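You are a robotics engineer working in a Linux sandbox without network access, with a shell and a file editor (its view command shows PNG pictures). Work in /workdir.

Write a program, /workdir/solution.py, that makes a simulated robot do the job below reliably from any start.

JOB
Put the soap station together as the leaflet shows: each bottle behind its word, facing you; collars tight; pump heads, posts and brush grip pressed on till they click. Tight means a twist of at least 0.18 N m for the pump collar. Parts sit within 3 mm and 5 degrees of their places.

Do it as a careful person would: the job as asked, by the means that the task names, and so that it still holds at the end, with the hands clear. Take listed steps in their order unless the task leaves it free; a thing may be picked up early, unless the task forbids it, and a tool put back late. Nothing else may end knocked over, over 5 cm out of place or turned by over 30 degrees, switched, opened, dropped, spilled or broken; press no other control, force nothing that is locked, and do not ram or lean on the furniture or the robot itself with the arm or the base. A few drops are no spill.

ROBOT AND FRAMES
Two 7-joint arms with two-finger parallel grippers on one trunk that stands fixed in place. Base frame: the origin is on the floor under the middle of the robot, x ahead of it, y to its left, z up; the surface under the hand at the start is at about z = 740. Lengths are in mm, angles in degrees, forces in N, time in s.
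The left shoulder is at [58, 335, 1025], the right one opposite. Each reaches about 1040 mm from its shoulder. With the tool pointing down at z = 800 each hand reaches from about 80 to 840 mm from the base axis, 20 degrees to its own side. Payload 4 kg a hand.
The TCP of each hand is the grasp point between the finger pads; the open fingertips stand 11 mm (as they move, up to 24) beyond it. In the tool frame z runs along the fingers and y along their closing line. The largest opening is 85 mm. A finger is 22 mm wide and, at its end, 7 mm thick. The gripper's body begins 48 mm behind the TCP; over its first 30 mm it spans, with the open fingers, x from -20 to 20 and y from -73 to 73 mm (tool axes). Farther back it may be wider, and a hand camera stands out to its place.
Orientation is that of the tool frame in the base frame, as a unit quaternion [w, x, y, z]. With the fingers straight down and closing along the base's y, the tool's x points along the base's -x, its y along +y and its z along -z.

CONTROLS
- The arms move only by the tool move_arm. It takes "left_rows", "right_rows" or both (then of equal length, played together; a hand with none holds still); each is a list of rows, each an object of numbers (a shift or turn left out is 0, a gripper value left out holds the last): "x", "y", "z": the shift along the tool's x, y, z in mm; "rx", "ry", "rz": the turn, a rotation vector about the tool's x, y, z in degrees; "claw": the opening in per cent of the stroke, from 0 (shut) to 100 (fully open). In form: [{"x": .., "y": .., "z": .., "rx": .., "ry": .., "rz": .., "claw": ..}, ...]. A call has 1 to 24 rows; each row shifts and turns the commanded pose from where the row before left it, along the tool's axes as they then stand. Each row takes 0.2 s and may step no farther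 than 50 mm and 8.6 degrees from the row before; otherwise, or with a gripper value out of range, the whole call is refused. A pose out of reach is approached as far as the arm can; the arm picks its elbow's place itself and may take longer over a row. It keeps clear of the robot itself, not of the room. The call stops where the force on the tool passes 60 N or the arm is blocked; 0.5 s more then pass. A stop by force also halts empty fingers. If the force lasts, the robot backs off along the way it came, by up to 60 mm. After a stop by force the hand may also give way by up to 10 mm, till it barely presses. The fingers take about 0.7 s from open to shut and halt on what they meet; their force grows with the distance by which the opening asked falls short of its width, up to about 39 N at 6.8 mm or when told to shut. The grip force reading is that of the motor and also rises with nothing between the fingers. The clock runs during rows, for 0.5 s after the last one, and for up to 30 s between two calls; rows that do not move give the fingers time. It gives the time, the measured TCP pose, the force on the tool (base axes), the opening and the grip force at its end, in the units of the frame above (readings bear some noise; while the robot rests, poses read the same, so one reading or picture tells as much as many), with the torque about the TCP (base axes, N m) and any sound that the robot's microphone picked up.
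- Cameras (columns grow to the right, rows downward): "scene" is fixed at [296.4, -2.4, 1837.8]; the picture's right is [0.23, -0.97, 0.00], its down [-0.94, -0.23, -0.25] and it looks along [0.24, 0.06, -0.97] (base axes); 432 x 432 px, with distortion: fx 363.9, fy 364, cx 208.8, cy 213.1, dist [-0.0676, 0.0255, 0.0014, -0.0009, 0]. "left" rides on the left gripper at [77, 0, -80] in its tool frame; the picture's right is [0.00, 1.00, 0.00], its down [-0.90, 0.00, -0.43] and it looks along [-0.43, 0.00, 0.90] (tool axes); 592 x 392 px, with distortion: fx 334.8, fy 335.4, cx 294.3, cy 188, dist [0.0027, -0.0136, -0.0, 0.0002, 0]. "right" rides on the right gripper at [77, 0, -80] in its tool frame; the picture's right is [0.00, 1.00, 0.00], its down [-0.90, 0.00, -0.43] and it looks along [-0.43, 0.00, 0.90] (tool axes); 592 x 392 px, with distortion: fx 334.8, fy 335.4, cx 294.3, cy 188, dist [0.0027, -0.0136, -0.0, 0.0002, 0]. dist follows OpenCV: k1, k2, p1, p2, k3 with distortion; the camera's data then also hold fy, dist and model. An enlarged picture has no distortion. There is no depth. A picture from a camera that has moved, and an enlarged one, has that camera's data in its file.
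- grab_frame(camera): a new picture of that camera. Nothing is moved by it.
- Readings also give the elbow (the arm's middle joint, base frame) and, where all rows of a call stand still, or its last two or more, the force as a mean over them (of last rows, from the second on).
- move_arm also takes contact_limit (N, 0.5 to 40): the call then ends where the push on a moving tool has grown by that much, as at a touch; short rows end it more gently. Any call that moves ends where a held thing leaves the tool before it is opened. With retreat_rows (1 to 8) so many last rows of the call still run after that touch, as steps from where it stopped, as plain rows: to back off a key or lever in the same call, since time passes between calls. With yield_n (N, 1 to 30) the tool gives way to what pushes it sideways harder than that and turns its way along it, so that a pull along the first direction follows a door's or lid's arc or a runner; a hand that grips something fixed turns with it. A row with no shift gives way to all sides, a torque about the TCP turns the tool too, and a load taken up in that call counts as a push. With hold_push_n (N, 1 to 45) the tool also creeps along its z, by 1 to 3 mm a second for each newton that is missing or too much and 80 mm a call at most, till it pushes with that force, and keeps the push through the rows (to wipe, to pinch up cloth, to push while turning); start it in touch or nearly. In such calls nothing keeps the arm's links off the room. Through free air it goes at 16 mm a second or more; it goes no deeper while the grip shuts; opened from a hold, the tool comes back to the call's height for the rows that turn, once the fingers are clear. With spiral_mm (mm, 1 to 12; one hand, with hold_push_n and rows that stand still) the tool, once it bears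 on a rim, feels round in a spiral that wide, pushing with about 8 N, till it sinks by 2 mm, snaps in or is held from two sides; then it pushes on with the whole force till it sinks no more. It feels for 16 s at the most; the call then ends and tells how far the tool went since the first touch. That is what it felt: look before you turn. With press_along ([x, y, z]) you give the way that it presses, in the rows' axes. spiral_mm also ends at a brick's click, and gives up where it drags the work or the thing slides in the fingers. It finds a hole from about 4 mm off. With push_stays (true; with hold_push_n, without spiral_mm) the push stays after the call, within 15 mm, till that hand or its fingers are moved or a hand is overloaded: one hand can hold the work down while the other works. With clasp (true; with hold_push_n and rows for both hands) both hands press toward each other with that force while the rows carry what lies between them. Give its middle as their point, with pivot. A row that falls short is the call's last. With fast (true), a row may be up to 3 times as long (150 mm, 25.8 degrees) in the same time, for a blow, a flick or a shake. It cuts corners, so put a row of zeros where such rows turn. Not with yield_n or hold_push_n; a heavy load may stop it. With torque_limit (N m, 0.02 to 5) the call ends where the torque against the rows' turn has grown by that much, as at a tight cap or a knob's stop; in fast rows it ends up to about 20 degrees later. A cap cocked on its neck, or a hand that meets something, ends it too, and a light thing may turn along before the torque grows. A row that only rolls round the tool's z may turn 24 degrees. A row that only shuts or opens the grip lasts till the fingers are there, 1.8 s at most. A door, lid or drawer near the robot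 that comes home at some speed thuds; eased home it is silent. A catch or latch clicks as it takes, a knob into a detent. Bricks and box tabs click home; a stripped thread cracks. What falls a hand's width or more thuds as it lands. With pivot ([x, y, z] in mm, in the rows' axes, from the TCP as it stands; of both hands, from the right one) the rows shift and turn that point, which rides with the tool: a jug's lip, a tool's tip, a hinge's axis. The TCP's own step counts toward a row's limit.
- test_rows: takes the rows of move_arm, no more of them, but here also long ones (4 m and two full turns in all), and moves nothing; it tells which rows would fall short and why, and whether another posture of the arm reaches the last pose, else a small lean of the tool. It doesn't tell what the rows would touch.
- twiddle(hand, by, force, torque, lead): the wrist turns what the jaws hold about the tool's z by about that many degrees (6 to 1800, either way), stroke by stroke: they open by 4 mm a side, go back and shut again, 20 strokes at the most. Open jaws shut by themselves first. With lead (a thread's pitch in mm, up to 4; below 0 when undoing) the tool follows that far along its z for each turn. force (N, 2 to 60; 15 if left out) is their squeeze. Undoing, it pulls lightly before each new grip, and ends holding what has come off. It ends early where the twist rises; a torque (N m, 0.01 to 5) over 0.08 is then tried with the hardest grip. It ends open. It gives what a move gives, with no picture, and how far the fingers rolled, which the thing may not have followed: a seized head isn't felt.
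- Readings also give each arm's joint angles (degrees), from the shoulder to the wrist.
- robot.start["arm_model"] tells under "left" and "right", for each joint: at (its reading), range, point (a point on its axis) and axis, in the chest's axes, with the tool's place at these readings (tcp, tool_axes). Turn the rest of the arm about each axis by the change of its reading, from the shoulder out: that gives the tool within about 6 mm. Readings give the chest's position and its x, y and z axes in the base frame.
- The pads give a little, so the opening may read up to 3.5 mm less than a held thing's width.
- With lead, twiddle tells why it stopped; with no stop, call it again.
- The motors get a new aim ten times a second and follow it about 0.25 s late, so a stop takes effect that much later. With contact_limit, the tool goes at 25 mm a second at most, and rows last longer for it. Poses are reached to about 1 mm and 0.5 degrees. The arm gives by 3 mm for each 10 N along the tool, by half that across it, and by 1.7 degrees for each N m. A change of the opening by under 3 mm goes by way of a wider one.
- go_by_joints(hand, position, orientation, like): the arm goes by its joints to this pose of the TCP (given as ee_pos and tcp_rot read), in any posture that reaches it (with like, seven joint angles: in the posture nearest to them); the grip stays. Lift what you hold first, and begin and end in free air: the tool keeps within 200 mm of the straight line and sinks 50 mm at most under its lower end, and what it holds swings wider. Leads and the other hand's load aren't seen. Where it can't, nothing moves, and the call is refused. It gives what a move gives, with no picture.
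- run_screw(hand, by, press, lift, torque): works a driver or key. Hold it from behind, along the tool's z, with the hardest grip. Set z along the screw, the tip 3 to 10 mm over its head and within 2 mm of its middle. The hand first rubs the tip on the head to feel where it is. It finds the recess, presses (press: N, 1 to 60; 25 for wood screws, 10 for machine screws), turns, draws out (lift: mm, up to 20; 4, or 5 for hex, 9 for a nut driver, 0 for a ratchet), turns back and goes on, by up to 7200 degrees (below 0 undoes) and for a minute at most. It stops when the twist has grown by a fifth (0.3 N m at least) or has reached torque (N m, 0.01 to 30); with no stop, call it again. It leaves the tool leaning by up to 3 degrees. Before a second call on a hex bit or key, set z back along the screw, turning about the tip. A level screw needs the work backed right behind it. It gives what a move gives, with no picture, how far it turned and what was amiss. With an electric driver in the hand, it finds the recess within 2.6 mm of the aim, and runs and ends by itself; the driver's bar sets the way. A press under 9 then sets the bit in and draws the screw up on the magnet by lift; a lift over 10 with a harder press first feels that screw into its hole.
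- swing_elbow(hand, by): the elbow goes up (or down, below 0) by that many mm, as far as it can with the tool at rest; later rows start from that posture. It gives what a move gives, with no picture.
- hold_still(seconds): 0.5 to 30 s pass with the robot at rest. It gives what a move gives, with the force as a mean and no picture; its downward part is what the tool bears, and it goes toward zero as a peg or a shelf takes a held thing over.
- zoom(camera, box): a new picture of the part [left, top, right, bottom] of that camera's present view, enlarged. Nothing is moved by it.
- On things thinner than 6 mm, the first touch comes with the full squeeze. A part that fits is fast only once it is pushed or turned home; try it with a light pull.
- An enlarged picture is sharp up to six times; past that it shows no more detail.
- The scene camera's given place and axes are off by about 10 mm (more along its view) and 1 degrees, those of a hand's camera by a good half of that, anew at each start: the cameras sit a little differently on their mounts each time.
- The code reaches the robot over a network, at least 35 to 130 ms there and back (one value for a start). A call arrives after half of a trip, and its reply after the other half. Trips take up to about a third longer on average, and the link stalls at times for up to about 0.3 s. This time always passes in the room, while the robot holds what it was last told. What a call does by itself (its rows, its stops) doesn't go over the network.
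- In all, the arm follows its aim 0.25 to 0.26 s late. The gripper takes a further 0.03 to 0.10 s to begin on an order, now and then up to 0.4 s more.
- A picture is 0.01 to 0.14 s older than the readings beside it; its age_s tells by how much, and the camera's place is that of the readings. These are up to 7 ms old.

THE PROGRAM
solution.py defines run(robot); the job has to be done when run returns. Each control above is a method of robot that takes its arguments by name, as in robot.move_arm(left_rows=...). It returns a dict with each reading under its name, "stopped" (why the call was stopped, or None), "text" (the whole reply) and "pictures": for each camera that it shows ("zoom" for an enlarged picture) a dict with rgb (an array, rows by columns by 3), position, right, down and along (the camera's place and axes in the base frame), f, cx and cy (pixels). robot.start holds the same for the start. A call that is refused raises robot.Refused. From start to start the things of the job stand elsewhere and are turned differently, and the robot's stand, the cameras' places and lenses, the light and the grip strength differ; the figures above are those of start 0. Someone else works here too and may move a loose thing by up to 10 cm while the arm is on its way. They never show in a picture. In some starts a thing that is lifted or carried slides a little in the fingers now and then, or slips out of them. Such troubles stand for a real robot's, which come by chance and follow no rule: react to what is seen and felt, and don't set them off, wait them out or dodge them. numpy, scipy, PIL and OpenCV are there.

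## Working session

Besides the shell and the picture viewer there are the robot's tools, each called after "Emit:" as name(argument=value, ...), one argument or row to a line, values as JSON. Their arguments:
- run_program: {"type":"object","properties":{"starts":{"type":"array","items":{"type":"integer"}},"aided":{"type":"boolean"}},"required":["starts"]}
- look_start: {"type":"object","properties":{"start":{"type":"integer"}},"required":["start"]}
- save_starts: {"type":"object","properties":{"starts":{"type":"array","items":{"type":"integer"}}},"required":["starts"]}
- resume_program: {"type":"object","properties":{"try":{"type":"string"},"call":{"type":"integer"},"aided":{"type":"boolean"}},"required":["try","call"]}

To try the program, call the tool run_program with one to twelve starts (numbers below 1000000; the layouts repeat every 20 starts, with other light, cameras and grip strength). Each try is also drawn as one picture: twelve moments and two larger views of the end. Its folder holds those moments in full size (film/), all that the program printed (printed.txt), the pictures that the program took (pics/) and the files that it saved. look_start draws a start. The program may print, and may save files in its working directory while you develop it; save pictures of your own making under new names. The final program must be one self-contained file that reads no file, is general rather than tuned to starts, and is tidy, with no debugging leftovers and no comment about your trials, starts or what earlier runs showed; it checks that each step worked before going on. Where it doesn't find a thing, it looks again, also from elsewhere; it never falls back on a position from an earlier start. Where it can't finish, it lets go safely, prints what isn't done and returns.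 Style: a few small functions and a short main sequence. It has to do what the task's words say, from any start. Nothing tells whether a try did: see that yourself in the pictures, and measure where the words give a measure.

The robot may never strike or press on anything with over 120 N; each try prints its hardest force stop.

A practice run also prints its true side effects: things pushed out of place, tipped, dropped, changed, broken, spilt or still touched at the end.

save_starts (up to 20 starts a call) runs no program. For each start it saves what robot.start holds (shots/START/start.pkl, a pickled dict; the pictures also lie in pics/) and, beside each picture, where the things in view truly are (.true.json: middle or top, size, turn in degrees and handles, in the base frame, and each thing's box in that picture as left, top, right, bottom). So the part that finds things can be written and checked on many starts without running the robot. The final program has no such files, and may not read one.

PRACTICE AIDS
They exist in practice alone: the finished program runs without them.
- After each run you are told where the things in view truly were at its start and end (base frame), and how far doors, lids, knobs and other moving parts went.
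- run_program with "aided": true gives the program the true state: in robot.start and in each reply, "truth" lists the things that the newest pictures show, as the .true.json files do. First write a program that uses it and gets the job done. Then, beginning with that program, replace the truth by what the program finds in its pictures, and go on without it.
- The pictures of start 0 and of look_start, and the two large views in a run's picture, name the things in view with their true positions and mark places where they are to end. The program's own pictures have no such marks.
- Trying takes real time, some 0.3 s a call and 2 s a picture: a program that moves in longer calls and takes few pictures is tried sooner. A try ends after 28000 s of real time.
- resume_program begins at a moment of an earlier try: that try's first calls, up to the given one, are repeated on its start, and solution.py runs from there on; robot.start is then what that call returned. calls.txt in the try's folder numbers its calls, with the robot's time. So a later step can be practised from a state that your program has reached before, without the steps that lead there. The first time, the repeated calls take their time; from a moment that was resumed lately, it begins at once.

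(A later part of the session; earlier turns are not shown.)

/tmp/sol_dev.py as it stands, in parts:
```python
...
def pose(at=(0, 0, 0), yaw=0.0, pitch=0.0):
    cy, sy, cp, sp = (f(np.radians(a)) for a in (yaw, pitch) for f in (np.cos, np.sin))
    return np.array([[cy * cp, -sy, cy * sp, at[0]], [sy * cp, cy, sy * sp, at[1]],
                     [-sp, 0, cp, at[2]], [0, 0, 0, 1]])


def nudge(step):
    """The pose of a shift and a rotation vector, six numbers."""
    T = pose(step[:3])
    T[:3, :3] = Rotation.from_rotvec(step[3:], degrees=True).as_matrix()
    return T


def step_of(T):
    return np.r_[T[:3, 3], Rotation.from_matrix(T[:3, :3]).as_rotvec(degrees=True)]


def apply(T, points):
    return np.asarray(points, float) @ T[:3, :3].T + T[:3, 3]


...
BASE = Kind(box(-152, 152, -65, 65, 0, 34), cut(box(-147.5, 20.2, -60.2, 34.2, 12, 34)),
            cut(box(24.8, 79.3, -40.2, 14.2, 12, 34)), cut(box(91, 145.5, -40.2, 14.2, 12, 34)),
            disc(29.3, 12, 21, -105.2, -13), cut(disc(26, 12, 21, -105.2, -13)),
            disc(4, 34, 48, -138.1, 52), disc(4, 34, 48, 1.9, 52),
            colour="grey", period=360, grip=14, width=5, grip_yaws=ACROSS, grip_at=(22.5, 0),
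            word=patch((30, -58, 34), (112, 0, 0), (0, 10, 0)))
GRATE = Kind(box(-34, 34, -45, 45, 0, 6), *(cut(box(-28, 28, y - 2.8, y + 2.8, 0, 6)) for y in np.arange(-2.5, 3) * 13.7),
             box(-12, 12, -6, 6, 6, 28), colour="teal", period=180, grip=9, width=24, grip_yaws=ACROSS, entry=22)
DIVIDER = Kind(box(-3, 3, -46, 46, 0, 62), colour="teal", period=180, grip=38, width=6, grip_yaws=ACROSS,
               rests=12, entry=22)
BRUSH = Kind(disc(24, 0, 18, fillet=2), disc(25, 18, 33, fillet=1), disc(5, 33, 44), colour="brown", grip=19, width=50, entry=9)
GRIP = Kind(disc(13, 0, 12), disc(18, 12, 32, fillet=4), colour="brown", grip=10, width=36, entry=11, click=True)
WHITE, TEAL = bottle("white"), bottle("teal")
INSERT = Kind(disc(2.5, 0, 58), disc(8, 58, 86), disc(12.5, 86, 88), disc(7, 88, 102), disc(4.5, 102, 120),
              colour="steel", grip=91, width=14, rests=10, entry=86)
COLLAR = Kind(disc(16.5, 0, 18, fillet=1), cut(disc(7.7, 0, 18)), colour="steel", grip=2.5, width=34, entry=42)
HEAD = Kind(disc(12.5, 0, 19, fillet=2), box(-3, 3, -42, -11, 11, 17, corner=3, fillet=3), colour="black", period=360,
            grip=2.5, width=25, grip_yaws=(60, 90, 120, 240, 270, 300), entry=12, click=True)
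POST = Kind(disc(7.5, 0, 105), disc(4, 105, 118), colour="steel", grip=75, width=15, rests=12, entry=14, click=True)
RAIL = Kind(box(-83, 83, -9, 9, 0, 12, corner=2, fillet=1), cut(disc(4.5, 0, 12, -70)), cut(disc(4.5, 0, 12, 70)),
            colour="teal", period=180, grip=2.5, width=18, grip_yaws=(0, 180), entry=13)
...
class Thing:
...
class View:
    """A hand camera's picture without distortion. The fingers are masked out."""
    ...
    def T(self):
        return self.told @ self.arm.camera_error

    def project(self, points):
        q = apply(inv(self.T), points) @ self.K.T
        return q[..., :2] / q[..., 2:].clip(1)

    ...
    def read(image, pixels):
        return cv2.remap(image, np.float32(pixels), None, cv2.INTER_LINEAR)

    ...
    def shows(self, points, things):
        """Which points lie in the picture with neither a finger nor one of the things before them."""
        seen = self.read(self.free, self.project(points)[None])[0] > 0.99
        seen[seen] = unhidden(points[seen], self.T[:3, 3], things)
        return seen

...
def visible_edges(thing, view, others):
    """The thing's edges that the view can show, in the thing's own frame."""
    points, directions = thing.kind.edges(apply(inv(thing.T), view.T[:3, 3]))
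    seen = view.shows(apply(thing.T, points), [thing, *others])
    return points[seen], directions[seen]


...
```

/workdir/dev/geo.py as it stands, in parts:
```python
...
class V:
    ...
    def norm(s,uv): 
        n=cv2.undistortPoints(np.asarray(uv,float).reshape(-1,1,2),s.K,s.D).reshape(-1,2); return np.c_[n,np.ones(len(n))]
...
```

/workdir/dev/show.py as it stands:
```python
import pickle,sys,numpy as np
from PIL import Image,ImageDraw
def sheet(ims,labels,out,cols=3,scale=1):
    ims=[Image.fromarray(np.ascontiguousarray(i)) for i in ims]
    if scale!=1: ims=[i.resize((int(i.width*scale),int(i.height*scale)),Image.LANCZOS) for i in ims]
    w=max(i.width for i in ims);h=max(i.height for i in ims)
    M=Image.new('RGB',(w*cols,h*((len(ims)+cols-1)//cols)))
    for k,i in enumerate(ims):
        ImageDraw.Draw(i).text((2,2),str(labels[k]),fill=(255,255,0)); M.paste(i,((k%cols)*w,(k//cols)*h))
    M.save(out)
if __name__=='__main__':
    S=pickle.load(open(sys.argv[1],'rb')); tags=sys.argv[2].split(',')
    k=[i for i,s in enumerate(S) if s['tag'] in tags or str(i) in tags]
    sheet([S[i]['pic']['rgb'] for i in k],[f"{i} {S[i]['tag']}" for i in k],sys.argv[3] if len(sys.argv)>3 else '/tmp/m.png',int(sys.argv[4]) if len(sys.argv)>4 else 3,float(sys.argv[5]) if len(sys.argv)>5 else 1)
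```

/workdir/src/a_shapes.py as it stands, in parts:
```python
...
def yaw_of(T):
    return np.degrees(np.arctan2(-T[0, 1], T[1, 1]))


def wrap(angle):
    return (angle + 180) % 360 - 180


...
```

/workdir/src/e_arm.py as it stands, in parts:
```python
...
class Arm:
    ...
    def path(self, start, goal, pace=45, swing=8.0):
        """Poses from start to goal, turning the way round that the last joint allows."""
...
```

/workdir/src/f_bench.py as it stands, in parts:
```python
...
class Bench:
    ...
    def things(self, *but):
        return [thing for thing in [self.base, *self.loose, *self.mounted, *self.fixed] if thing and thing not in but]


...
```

View /workdir/start0/pics/000_scene.png

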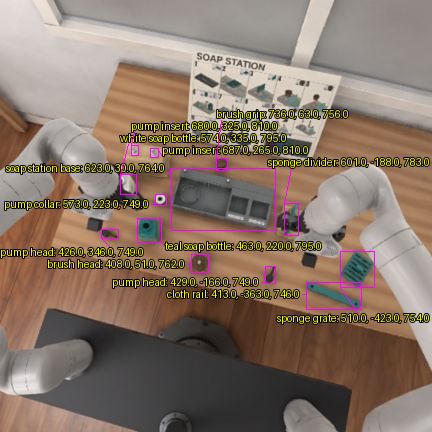

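```bash
cd /workdir && cat > dev/dv.py <<'EOF'
import sys,pickle,time,glob
sys.path.insert(0,'/workdir/dev')
src=''.join(open(f).read() for f in sorted(glob.glob('/workdir/src/[a-y]_*.py')))
src+='''
def log(*a): print(*[f'{x:.2f}' if isinstance(x, float) else x for x in a])
def kind_name(k): return next(n for n, v in globals().items() if v is k and n.isupper())
def log_reply(*a): pass
def log_picture(*a): pass
def log_fit(tag,thing,share): log('FIT',tag,kind_name(thing.kind),float(share),step_of(thing.T))
'''
open('/tmp/sol_dev.py','w').write(src); sys.path.insert(0,'/tmp')
import sol_dev
from sol_dev import *
from show import sheet
np.set_printoptions(precision=2,suppress=True,linewidth=180)
class FA:
    def __init__(s,side='left'): s.camera_error=np.eye(4); s.opening=85; s.T=np.eye(4); s.side=side; s.mounts=[np.eye(4)]
def records(path):
    out=[]
    with open(path,'rb') as f:
        while True:
            try: r=pickle.load(f)
            except EOFError: break
            out+=r if isinstance(r,list) else [r]
    return out
def load(path,cal=None,only=None):
    S=[s for s in records(path) if 'pic' in s]; arms={k:FA(k) for k in('left','right')}
    for k in arms:
        if cal=='run':
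            c=[s['cal'] for s in S if s['side']==k]
            if c: arms[k].camera_error=c[-1]
        elif cal: arms[k].camera_error=nudge(np.array(cal[k]))
    V=[]
    for i,s in enumerate(S):
        if only is not None and i not in only: V.append(None); continue
        a=arms[s['side']]; a.T=s['T']; a.opening=s['w']; v=View(s['pic'],a); v.rgb=s['pic']['rgb']; v.tag=s['tag']; v.side=s['side']; v.truth=s.get('truth'); v.tool=s['T']; v.t=s.get('t'); V.append(v)
    return V,arms
NAMES={'soap station base':BASE,'sponge grate':GRATE,'sponge divider':DIVIDER,'brush head':BRUSH,'brush grip':GRIP,'white soap bottle':WHITE,'teal soap bottle':TEAL,'pump insert':INSERT,'pump collar':COLLAR,'pump head':HEAD,'rail post':POST,'cloth rail':RAIL}
KN={v:k for k,v in NAMES.items()}
def true_things(truth):
    out=[]
    for t in truth:
        if t['name'] in NAMES:
            k=NAMES[t['name']]; T=pose((*t['centre'][:2],t['centre'][2]-t['size'][2]/2),t['yaw'])
            if k is HEAD: T=T@pose((0,14.6,0))
            th=Thing(k,T); th.name=t['name']
            if not any(o.kind is k and norm(o.T[:3,3]-T[:3,3])<6 for o in out): out.append(th)
    return out
def undist(v): return (np.exp(v.image)-20).clip(0,255).astype(np.uint8)
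def overlay(v,things,scale=1,others=(),crop=None,mask=False):
    im=undist(v)
    if mask: im=(im*(.6+.4*v.free[...,None])+(1-v.free[...,None])*np.array([0,0,60])).clip(0,255).astype(np.uint8)
    im=cv2.resize(im,None,fx=scale,fy=scale,interpolation=cv2.INTER_CUBIC)
    for t in things:
        P,_=visible_edges(t,v,[o for o in list(things)+list(others) if o is not t])
        for p in (v.project(apply(t.T,P))+.5)*scale-.5: cv2.circle(im,(int(p[0]*16),int(p[1]*16)),12,(255,0,0),-1,cv2.LINE_AA,4)
    if crop:
        t=things[0]; c=(v.project(apply(t.T,[0,0,getattr(t.kind,'height',0)*.7]))*scale).astype(int).clip(0,np.array(im.shape[1::-1])-1); im=cv2.copyMakeBorder(im,crop,crop,crop,crop,0); im=im[c[1]+crop//2:c[1]+crop//2*3,c[0]+crop//2:c[0]+crop//2*3]
    return im
EOF
cat > /tmp/a.py <<'EOF'
import sys; sys.path.insert(0,'/workdir/dev')
from dv import *
V,arms=load('runs/010_start19/snaps.pk')
sheet([v.rgb for v in V[:8]],range(8),'/tmp/m.png',3)
EOF
python /tmp/a.py; grep -v "^ *[0-9]* *[lr] \|move" runs/010_start19/log.txt | head -50
```

```text
  15 picture 0
  18 picture 1
  21 picture 2
  24 picture 3
  30 picture 4
  32 picture 5
  34 picture 6
  37 picture 7
  37 calibrate left 0.32 [np.float64(0.6523929471032746), np.float64(0.7175188600167645), np.float64(0.7519832985386221)] [ 1.5 -0.1 -0.4 -0.7  1.   0.1] [723.9  33.1 740.    0.    0.   90.1] [ 77.   -0.1 -80.7 -20.  -20.   88.5]
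  41 picture 8
  43 picture 9
  46 picture 10
  48 picture 11
  54 picture 12
  56 picture 13
  58 picture 14
  61 picture 15
  61 calibrate right 0.39 [np.float64(0.8256637168141593), np.float64(0.8251996450754214), np.float64(0.8245224344735673)] [-1.5 -1.9 -8.8 -0.1 -0.1  0.4] [721.9  36.6 740.    0.    0.   90.1] [ 77.    0.  -80.6 -20.  -20.   88.5]
  61 found BASE [np.float64(0.57), np.float64(0.3), np.float64(0.24)] [722.  36. 740.   0.   0.  90.]
  61 found TEAL [np.float64(0.52), np.float64(0.07), np.float64(0.06)] [512.  166.  740.    0.    0.   68.4]
  61 found WHITE [np.float64(0.4), np.float64(0.16), np.float64(0.11)] [720.  430.  740.    0.    0.    5.7]
  61 found GRATE [np.float64(0.62), np.float64(0.25), np.float64(0.24)] [ 500.  -106.   740.     0.     0.    10.6]
  61 found RAIL [np.float64(0.72), np.float64(0.41), np.float64(0.33)] [ 410.  -182.   740.     0.     0.    89.2]
  61 found BRUSH [np.float64(0.47), np.float64(0.11), np.float64(0.07)] [ 574. -222.  740.    0.    0.    0.]
  61 found GRIP [np.float64(0.67), np.float64(0.11), np.float64(0.07)] [ 512. -348.  740.    0.    0.    0.]
  61 found COLLAR [np.float64(0.8), np.float64(0.74), np.float64(0.16)] [604. 270. 740.   0.   0.   0.]
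  61 found COLLAR [np.float64(0.74), np.float64(0.16), np.float64(0.13)] [596. 132. 740.   0.   0.   0.]
  61 found HEAD [np.float64(0.36), np.float64(0.28), np.float64(0.12)] [610.  346.  740.    0.    0.  -59.8]
  61 found HEAD [np.float64(0.28), np.float64(0.12), np.float64(0.12)] [520.   40.  740.    0.    0.  -35.9]
  61 found DIVIDER [np.float64(0.53), np.float64(0.3), np.float64(0.29)] [ 714.  -192.   752.     0.     0.   112.8]
  61 found INSERT [np.float64(0.28), np.float64(0.18), np.float64(0.14)] [744. 246. 750.   0.   0.   0.]
```

View /tmp/m.png

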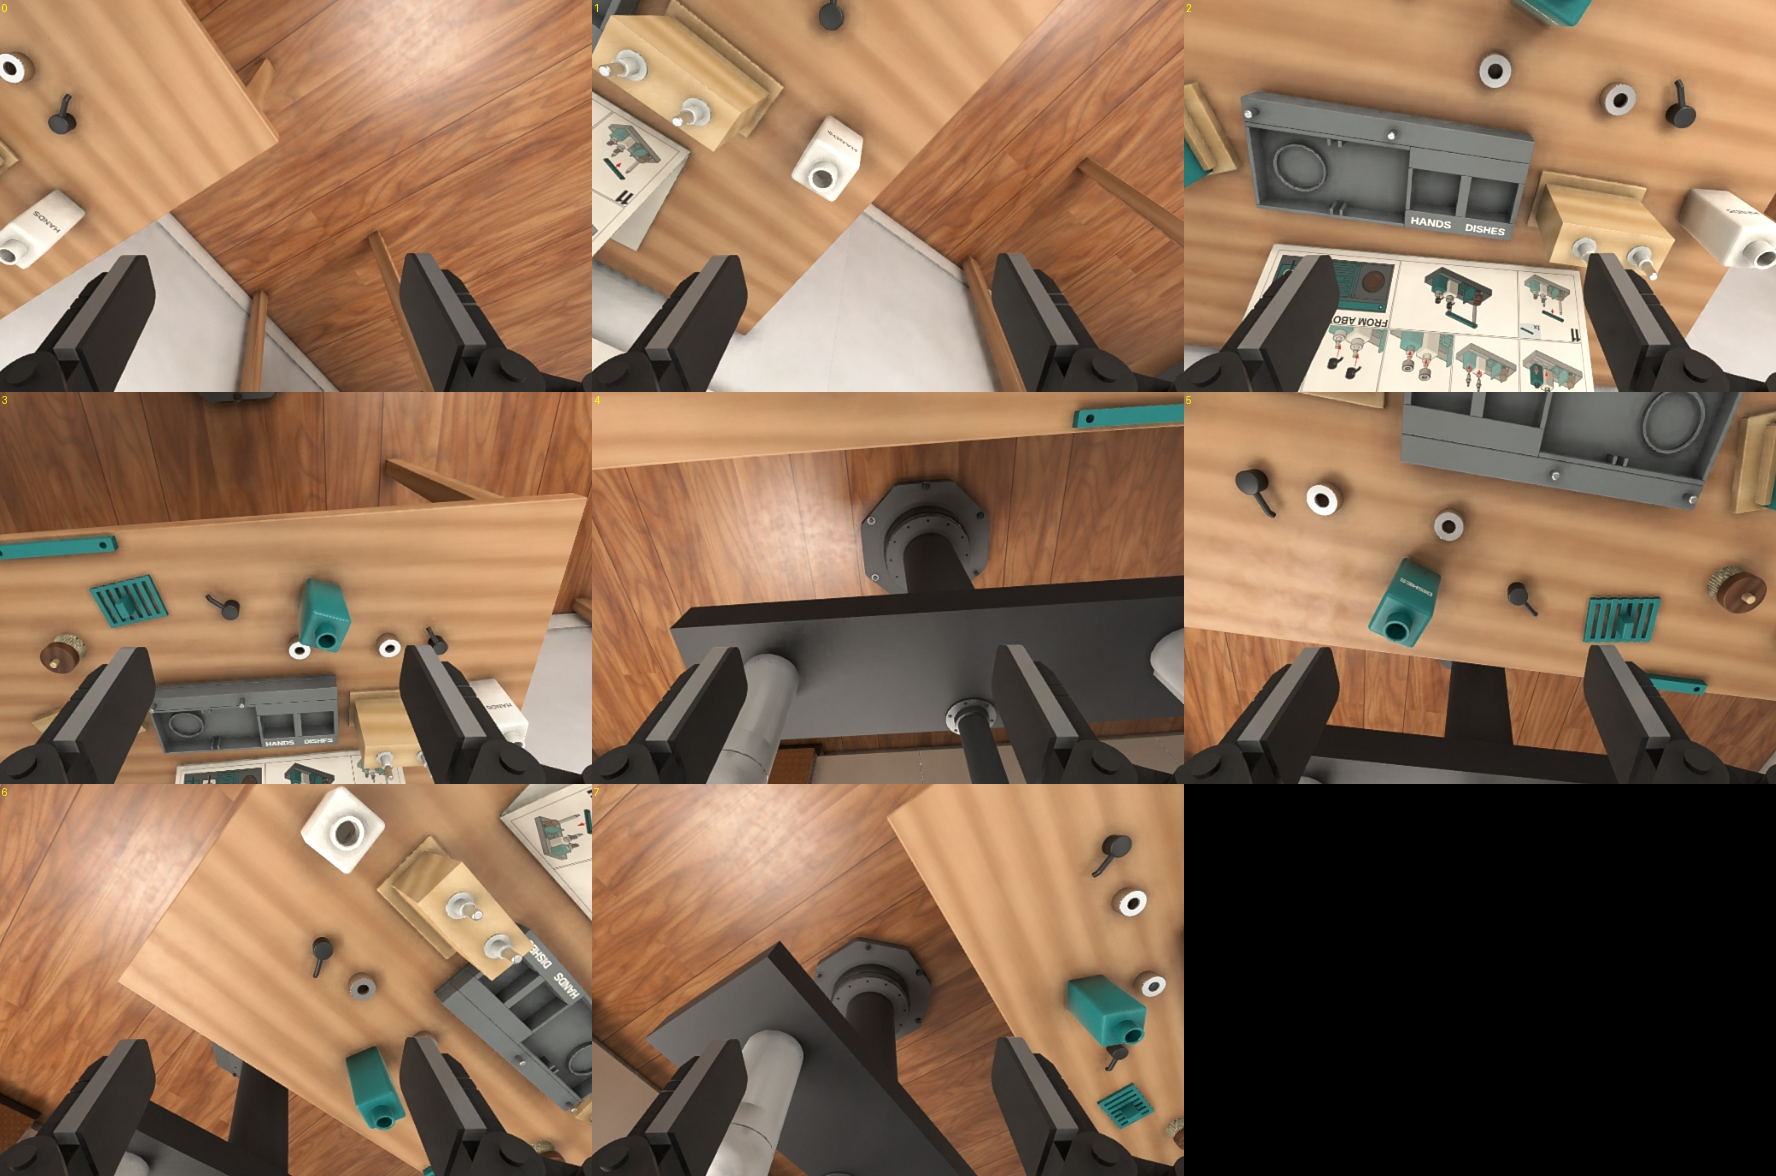

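```bash
cd /workdir && cat > /tmp/a.py <<'EOF'
import sys; sys.path.insert(0,'/workdir/dev')
from dv import *
def patch2(z0,z1): return np.array((-19,-26,z0))+np.mgrid[0:1:20j,0:1:5j].transpose(1,2,0)@[(38,0,0),(0,0,z1-z0)]
ims=[];labs=[]
for st in (2,8,9):
    V,arms=load(f'runs/010_start{st}/snaps.pk','run')
    R=[r for r in records(f'runs/010_start{st}/snaps.pk') if 'fit' in r]
    things=[Thing(getattr(sol_dev,r['kind']),r['T']) for r in R]
    truth=true_things([t for v in V for t in v.truth])
    for b in things:
        if b.kind.word is None: continue
        ty=yaw_of(next(t for t in truth if t.kind is b.kind).T)
        for a in (0,90,180,270):
            T=b.T@pose(yaw=a); out=[]
            for i,v in enumerate(V):
                P=apply(T,patch2(28,70).reshape(-1,3)); px=v.project(P).reshape(20,5,2)
                area=cv2.contourArea(np.float32(px[[0,0,-1,-1],[0,-1,-1,0]]))
                if area>150 and v.shows(P,things).mean()>0.95:
                    L=[v.read(v.image,v.project(apply(T,patch2(*z)))) for z in ((45,53),(28,36),(62,70))]
                    d=(L[0]-(L[1]+L[2])/2).mean(1)
                    out.append(f'{area:.0f}:{abs(d.mean(0)).max():.3f}/{np.median(abs(d[:,0])):.3f}')
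                    if abs(wrap(yaw_of(T)-ty))<20:
                        G=np.array((-26,-26,94))+np.mgrid[0:1:188j,0:1:104j].transpose(1,2,0)@[(0,0,-94),(52,0,0)]
                        ims.append(v.read(undist(v),v.project(apply(T,G)))); labs.append(f'{st} {area:.0f}')
            print(st,KN[b.kind][:5],'LABEL' if abs(wrap(yaw_of(T)-ty))<20 else '     ',out)
sheet(ims,labs,'/tmp/m.png',10)
EOF
python /tmp/a.py; grep -n "slip\|left the\|stopped\|heard" runs/007_start4/log.txt | head; sed -n 1,60p runs/007_start4/log.txt | cut -c1-220
```

```text
2 teal        ['269:0.026/0.035', '629:0.039/0.022', '318:0.043/0.024']
2 teal        ['295:0.012/0.014', '584:0.040/0.009']
2 teal        ['213:0.067/0.067']
2 teal  LABEL ['158:0.029/0.028', '924:0.307/0.392', '554:0.260/0.292']
2 white       ['937:0.049/0.042', '326:0.041/0.034']
2 white       ['378:0.002/0.005', '353:0.036/0.035']
2 white LABEL ['601:0.066/0.070', '307:0.015/0.015', '467:0.065/0.066']
2 white       ['587:0.029/0.033', '549:0.062/0.057']
8 teal        ['836:0.008/0.006', '595:0.008/0.011']
8 teal        ['355:0.017/0.008']
8 teal  LABEL ['220:0.146/0.150', '222:0.210/0.212']
8 teal        ['772:0.028/0.013', '835:0.009/0.009', '526:0.044/0.039']
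8 white       ['734:0.010/0.009']
8 white       ['269:0.017/0.010']
8 white LABEL []
8 white       ['383:0.004/0.009']
9 teal  LABEL ['355:0.031/0.036']
9 teal        ['435:0.045/0.024', '342:0.045/0.051']
9 teal        ['309:0.044/0.031', '163:0.029/0.034', '629:0.044/0.015']
9 teal        ['268:0.038/0.038', '664:0.023/0.012']
9 white       ['784:0.040/0.034', '630:0.052/0.041']
9 white       ['217:0.051/0.047', '631:0.052/0.048']
9 white LABEL ['354:0.103/0.100']
9 white       []grep: runs/007_start4/log.txt: No such file or directory
sed: can't read runs/007_start4/log.txt: No such file or directory
```

View /tmp/m.png

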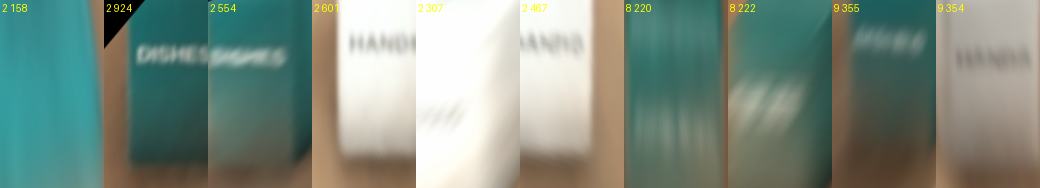

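```bash
cd /workdir && sed -i "s|V,arms=load(f'runs/010_start{st}/snaps.pk','run')|V,arms=load(f'runs/010_start{st}/snaps.pk'); calibrate(arms['left'],V[:8]); calibrate(arms['right'],V[8:])|" /tmp/a.py && python /tmp/a.py; ls runs/007_start4; cut -c1-200 runs/007_start4/printed.txt | tail -32
```

```text
calibrate left 0.28 [np.float64(0.6844850065189049), np.float64(0.8159965034965035), np.float64(0.8131291028446389)] [ 3.86  2.67 14.67 -0.46 -0.11  0.19] [522.64 -19.92 740.    -0.    -0.   -90.04] [0. 0. 0. 0. 0. 0.]
calibrate right 0.31 [np.float64(0.6847487772343264), np.float64(0.8151260504201681), np.float64(0.8152414709791759)] [ 1.89 -7.23  2.27  0.07  0.3  -0.04] [523.6  -20.08 740.    -0.    -0.   -90.02] [0. 0. 0. 0. 0. 0.]
2 teal        ['283:0.022/0.016', '681:0.044/0.021', '303:0.023/0.029']
2 teal        ['303:0.015/0.016', '616:0.043/0.009']
2 teal        ['226:0.066/0.063']
2 teal  LABEL ['937:0.199/0.211', '563:0.109/0.112']
2 white       ['1034:0.214/0.050', '359:0.049/0.038']
2 white       ['393:0.042/0.034', '364:0.037/0.027']
2 white LABEL ['683:0.064/0.052', '322:0.029/0.005', '526:0.055/0.044']
2 white       ['638:0.048/0.037', '646:0.030/0.024']
calibrate left 0.23 [np.float64(0.823394495412844), np.float64(0.8231253577561534), np.float64(0.8229733600687482)] [ -1.38   4.16 -11.57  -0.24  -0.24   0.02] [554.81 154.5  740.    -0.    -0.   -92.05] [0. 0. 0. 0. 0. 0.]
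calibrate right 0.25 [np.float64(0.790994623655914), np.float64(0.8146106133700896), np.float64(0.8131034482758621)] [ 5.41  3.88 -2.95  0.09  0.29  0.49] [552.35 154.19 740.    -0.    -0.   -91.83] [0. 0. 0. 0. 0. 0.]
8 teal        ['762:0.048/0.018', '547:0.038/0.009']
8 teal        ['331:0.026/0.014']
8 teal  LABEL ['198:0.039/0.039', '209:0.052/0.096']
8 teal        ['717:0.031/0.026', '754:0.029/0.025', '476:0.024/0.020']
8 white       ['666:0.049/0.038']
8 white       ['249:0.030/0.027']
8 white LABEL []
8 white       ['355:0.033/0.030']
calibrate left 0.42 [np.float64(0.8462214411247804), np.float64(0.8511198945981555), np.float64(0.8497363796133568)] [ 3.92 -0.25  2.58  0.48 -0.25 -0.03] [474.43 -22.73 740.     0.     0.   177.55] [0. 0. 0. 0. 0. 0.]
calibrate right 0.35 [np.float64(0.8711610486891386), np.float64(0.875186846038864), np.float64(0.875794986906098)] [-0.92  0.25 -4.22 -0.36  0.29 -0.07] [475.95 -21.47 740.     0.     0.   177.49] [0. 0. 0. 0. 0. 0.]
9 teal  LABEL ['372:0.136/0.143']
9 teal        ['435:0.036/0.017', '352:0.022/0.021']
9 teal        ['320:0.024/0.009', '162:0.033/0.036', '640:0.036/0.019']
9 teal        ['265:0.030/0.031', '643:0.040/0.012']
9 white       ['785:0.043/0.036', '647:0.045/0.039']
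9 white       ['214:0.026/0.025', '648:0.040/0.038']
9 white LABEL ['353:0.050/0.046']
9 white       []
calls.txt
film
film.png
pics
printed.txt
snaps.pkl
solution.py
pre [536.1 -42.  780.3] F [ 0.   0.7 -0.3] T [0.04, -0.01, 0.01] w 29.6 0.0 []
shut [536.1 -41.1 780.2] F [0.3 2.4 0.7] T [0.09, 0.07, -0.03] w 4.8 34.1 []
lift [534.7 -40.  799.5] F [ 0.2  0.5 -9.3] T [0.06, -0.1, 0.01] w 4.8 33.8 []
lift [534.4 -40.9 922.1] F [ 0.6  0.2 -9.3] T [0.07, -0.08, 0.0] w 4.8 34.2 []
turned [530.4 -85.7 921.2] F [ 0.4  0.6 -8.7] T [-0.1, 0.09, 0.01] w 4.8 33.7 []
STOP stopped in row 1 (left hand): the force on the tool changed by as much as was asked; the commanded pose now lies on the row's line, as far along as the tool got
down [531.3 -85.9 797.7] F [0.5 0.2 0.5] T [-0.03, 0.03, -0.01] w 0.1 28.9 ["stopped in row 1 (left hand): the force on the tool changed by as much as was asked; the commanded pose now lies on the row
```

View /tmp/m.png

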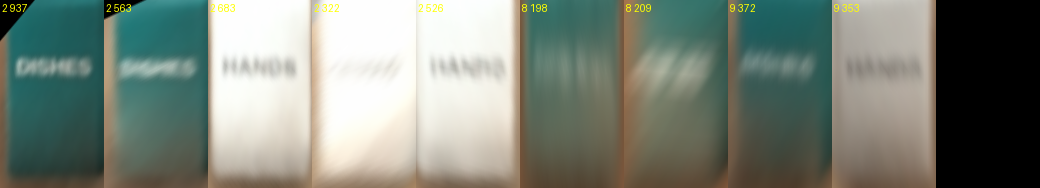

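```bash
cd /workdir && sed -i "s|patch2(28,70)|patch2(45,75)|; s|((45,53),(28,36),(62,70))|((57,63),(46,50),(70,74))|; s|area>150|area>100|; s|{abs(d.mean(0)).max():.3f}/{np.median(abs(d\[:,0\])):.3f}|{np.median(d[:,0]):.3f}|" /tmp/a.py && python /tmp/a.py | grep -v calib; cat runs/007_start4/calls.txt | tail -12 | cut -c1-250
```

```text
2 teal        ['219:-0.003', '520:-0.002', '234:-0.030']
2 teal        ['232:-0.010', '467:-0.001']
2 teal        ['171:0.021']
2 teal  LABEL ['114:0.064', '724:0.944', '435:0.782']
2 white       ['276:0.009']
2 white       ['303:0.009', '282:0.009']
2 white LABEL ['529:-0.165', '247:-0.037', '407:-0.143']
2 white       ['489:0.006', '501:0.004']
8 teal        ['101:0.010', '583:0.001', '417:-0.003']
8 teal        ['254:-0.006']
8 teal  LABEL ['153:0.144', '161:0.254']
8 teal        ['552:0.009', '581:-0.014', '364:-0.002']
8 white       ['511:0.007']
8 white       ['191:0.004']
8 white LABEL []
8 white       ['272:0.003']
9 teal  LABEL ['287:0.485']
9 teal        ['336:-0.004', '269:-0.012']
9 teal        ['245:-0.005', '123:0.007', '488:0.006']
9 teal        ['203:0.006', '491:-0.002']
9 white       ['608:0.011', '498:0.006']
9 white       ['165:0.009', '493:0.004', '106:0.004']
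9 white LABEL ['271:-0.135']
9 white       []
10 11.6 s grab_frame
11 14.2 s move_arm
12 15.7 s hold_still
13 18.9 s move_arm
14 22.1 s move_arm
15 23.6 s hold_still
16 23.7 s grab_frame
17 25.1 s move_arm
18 26.1 s move_arm
19 28.0 s move_arm
20 29.6 s move_arm
21 29.6 s grab_frame
```

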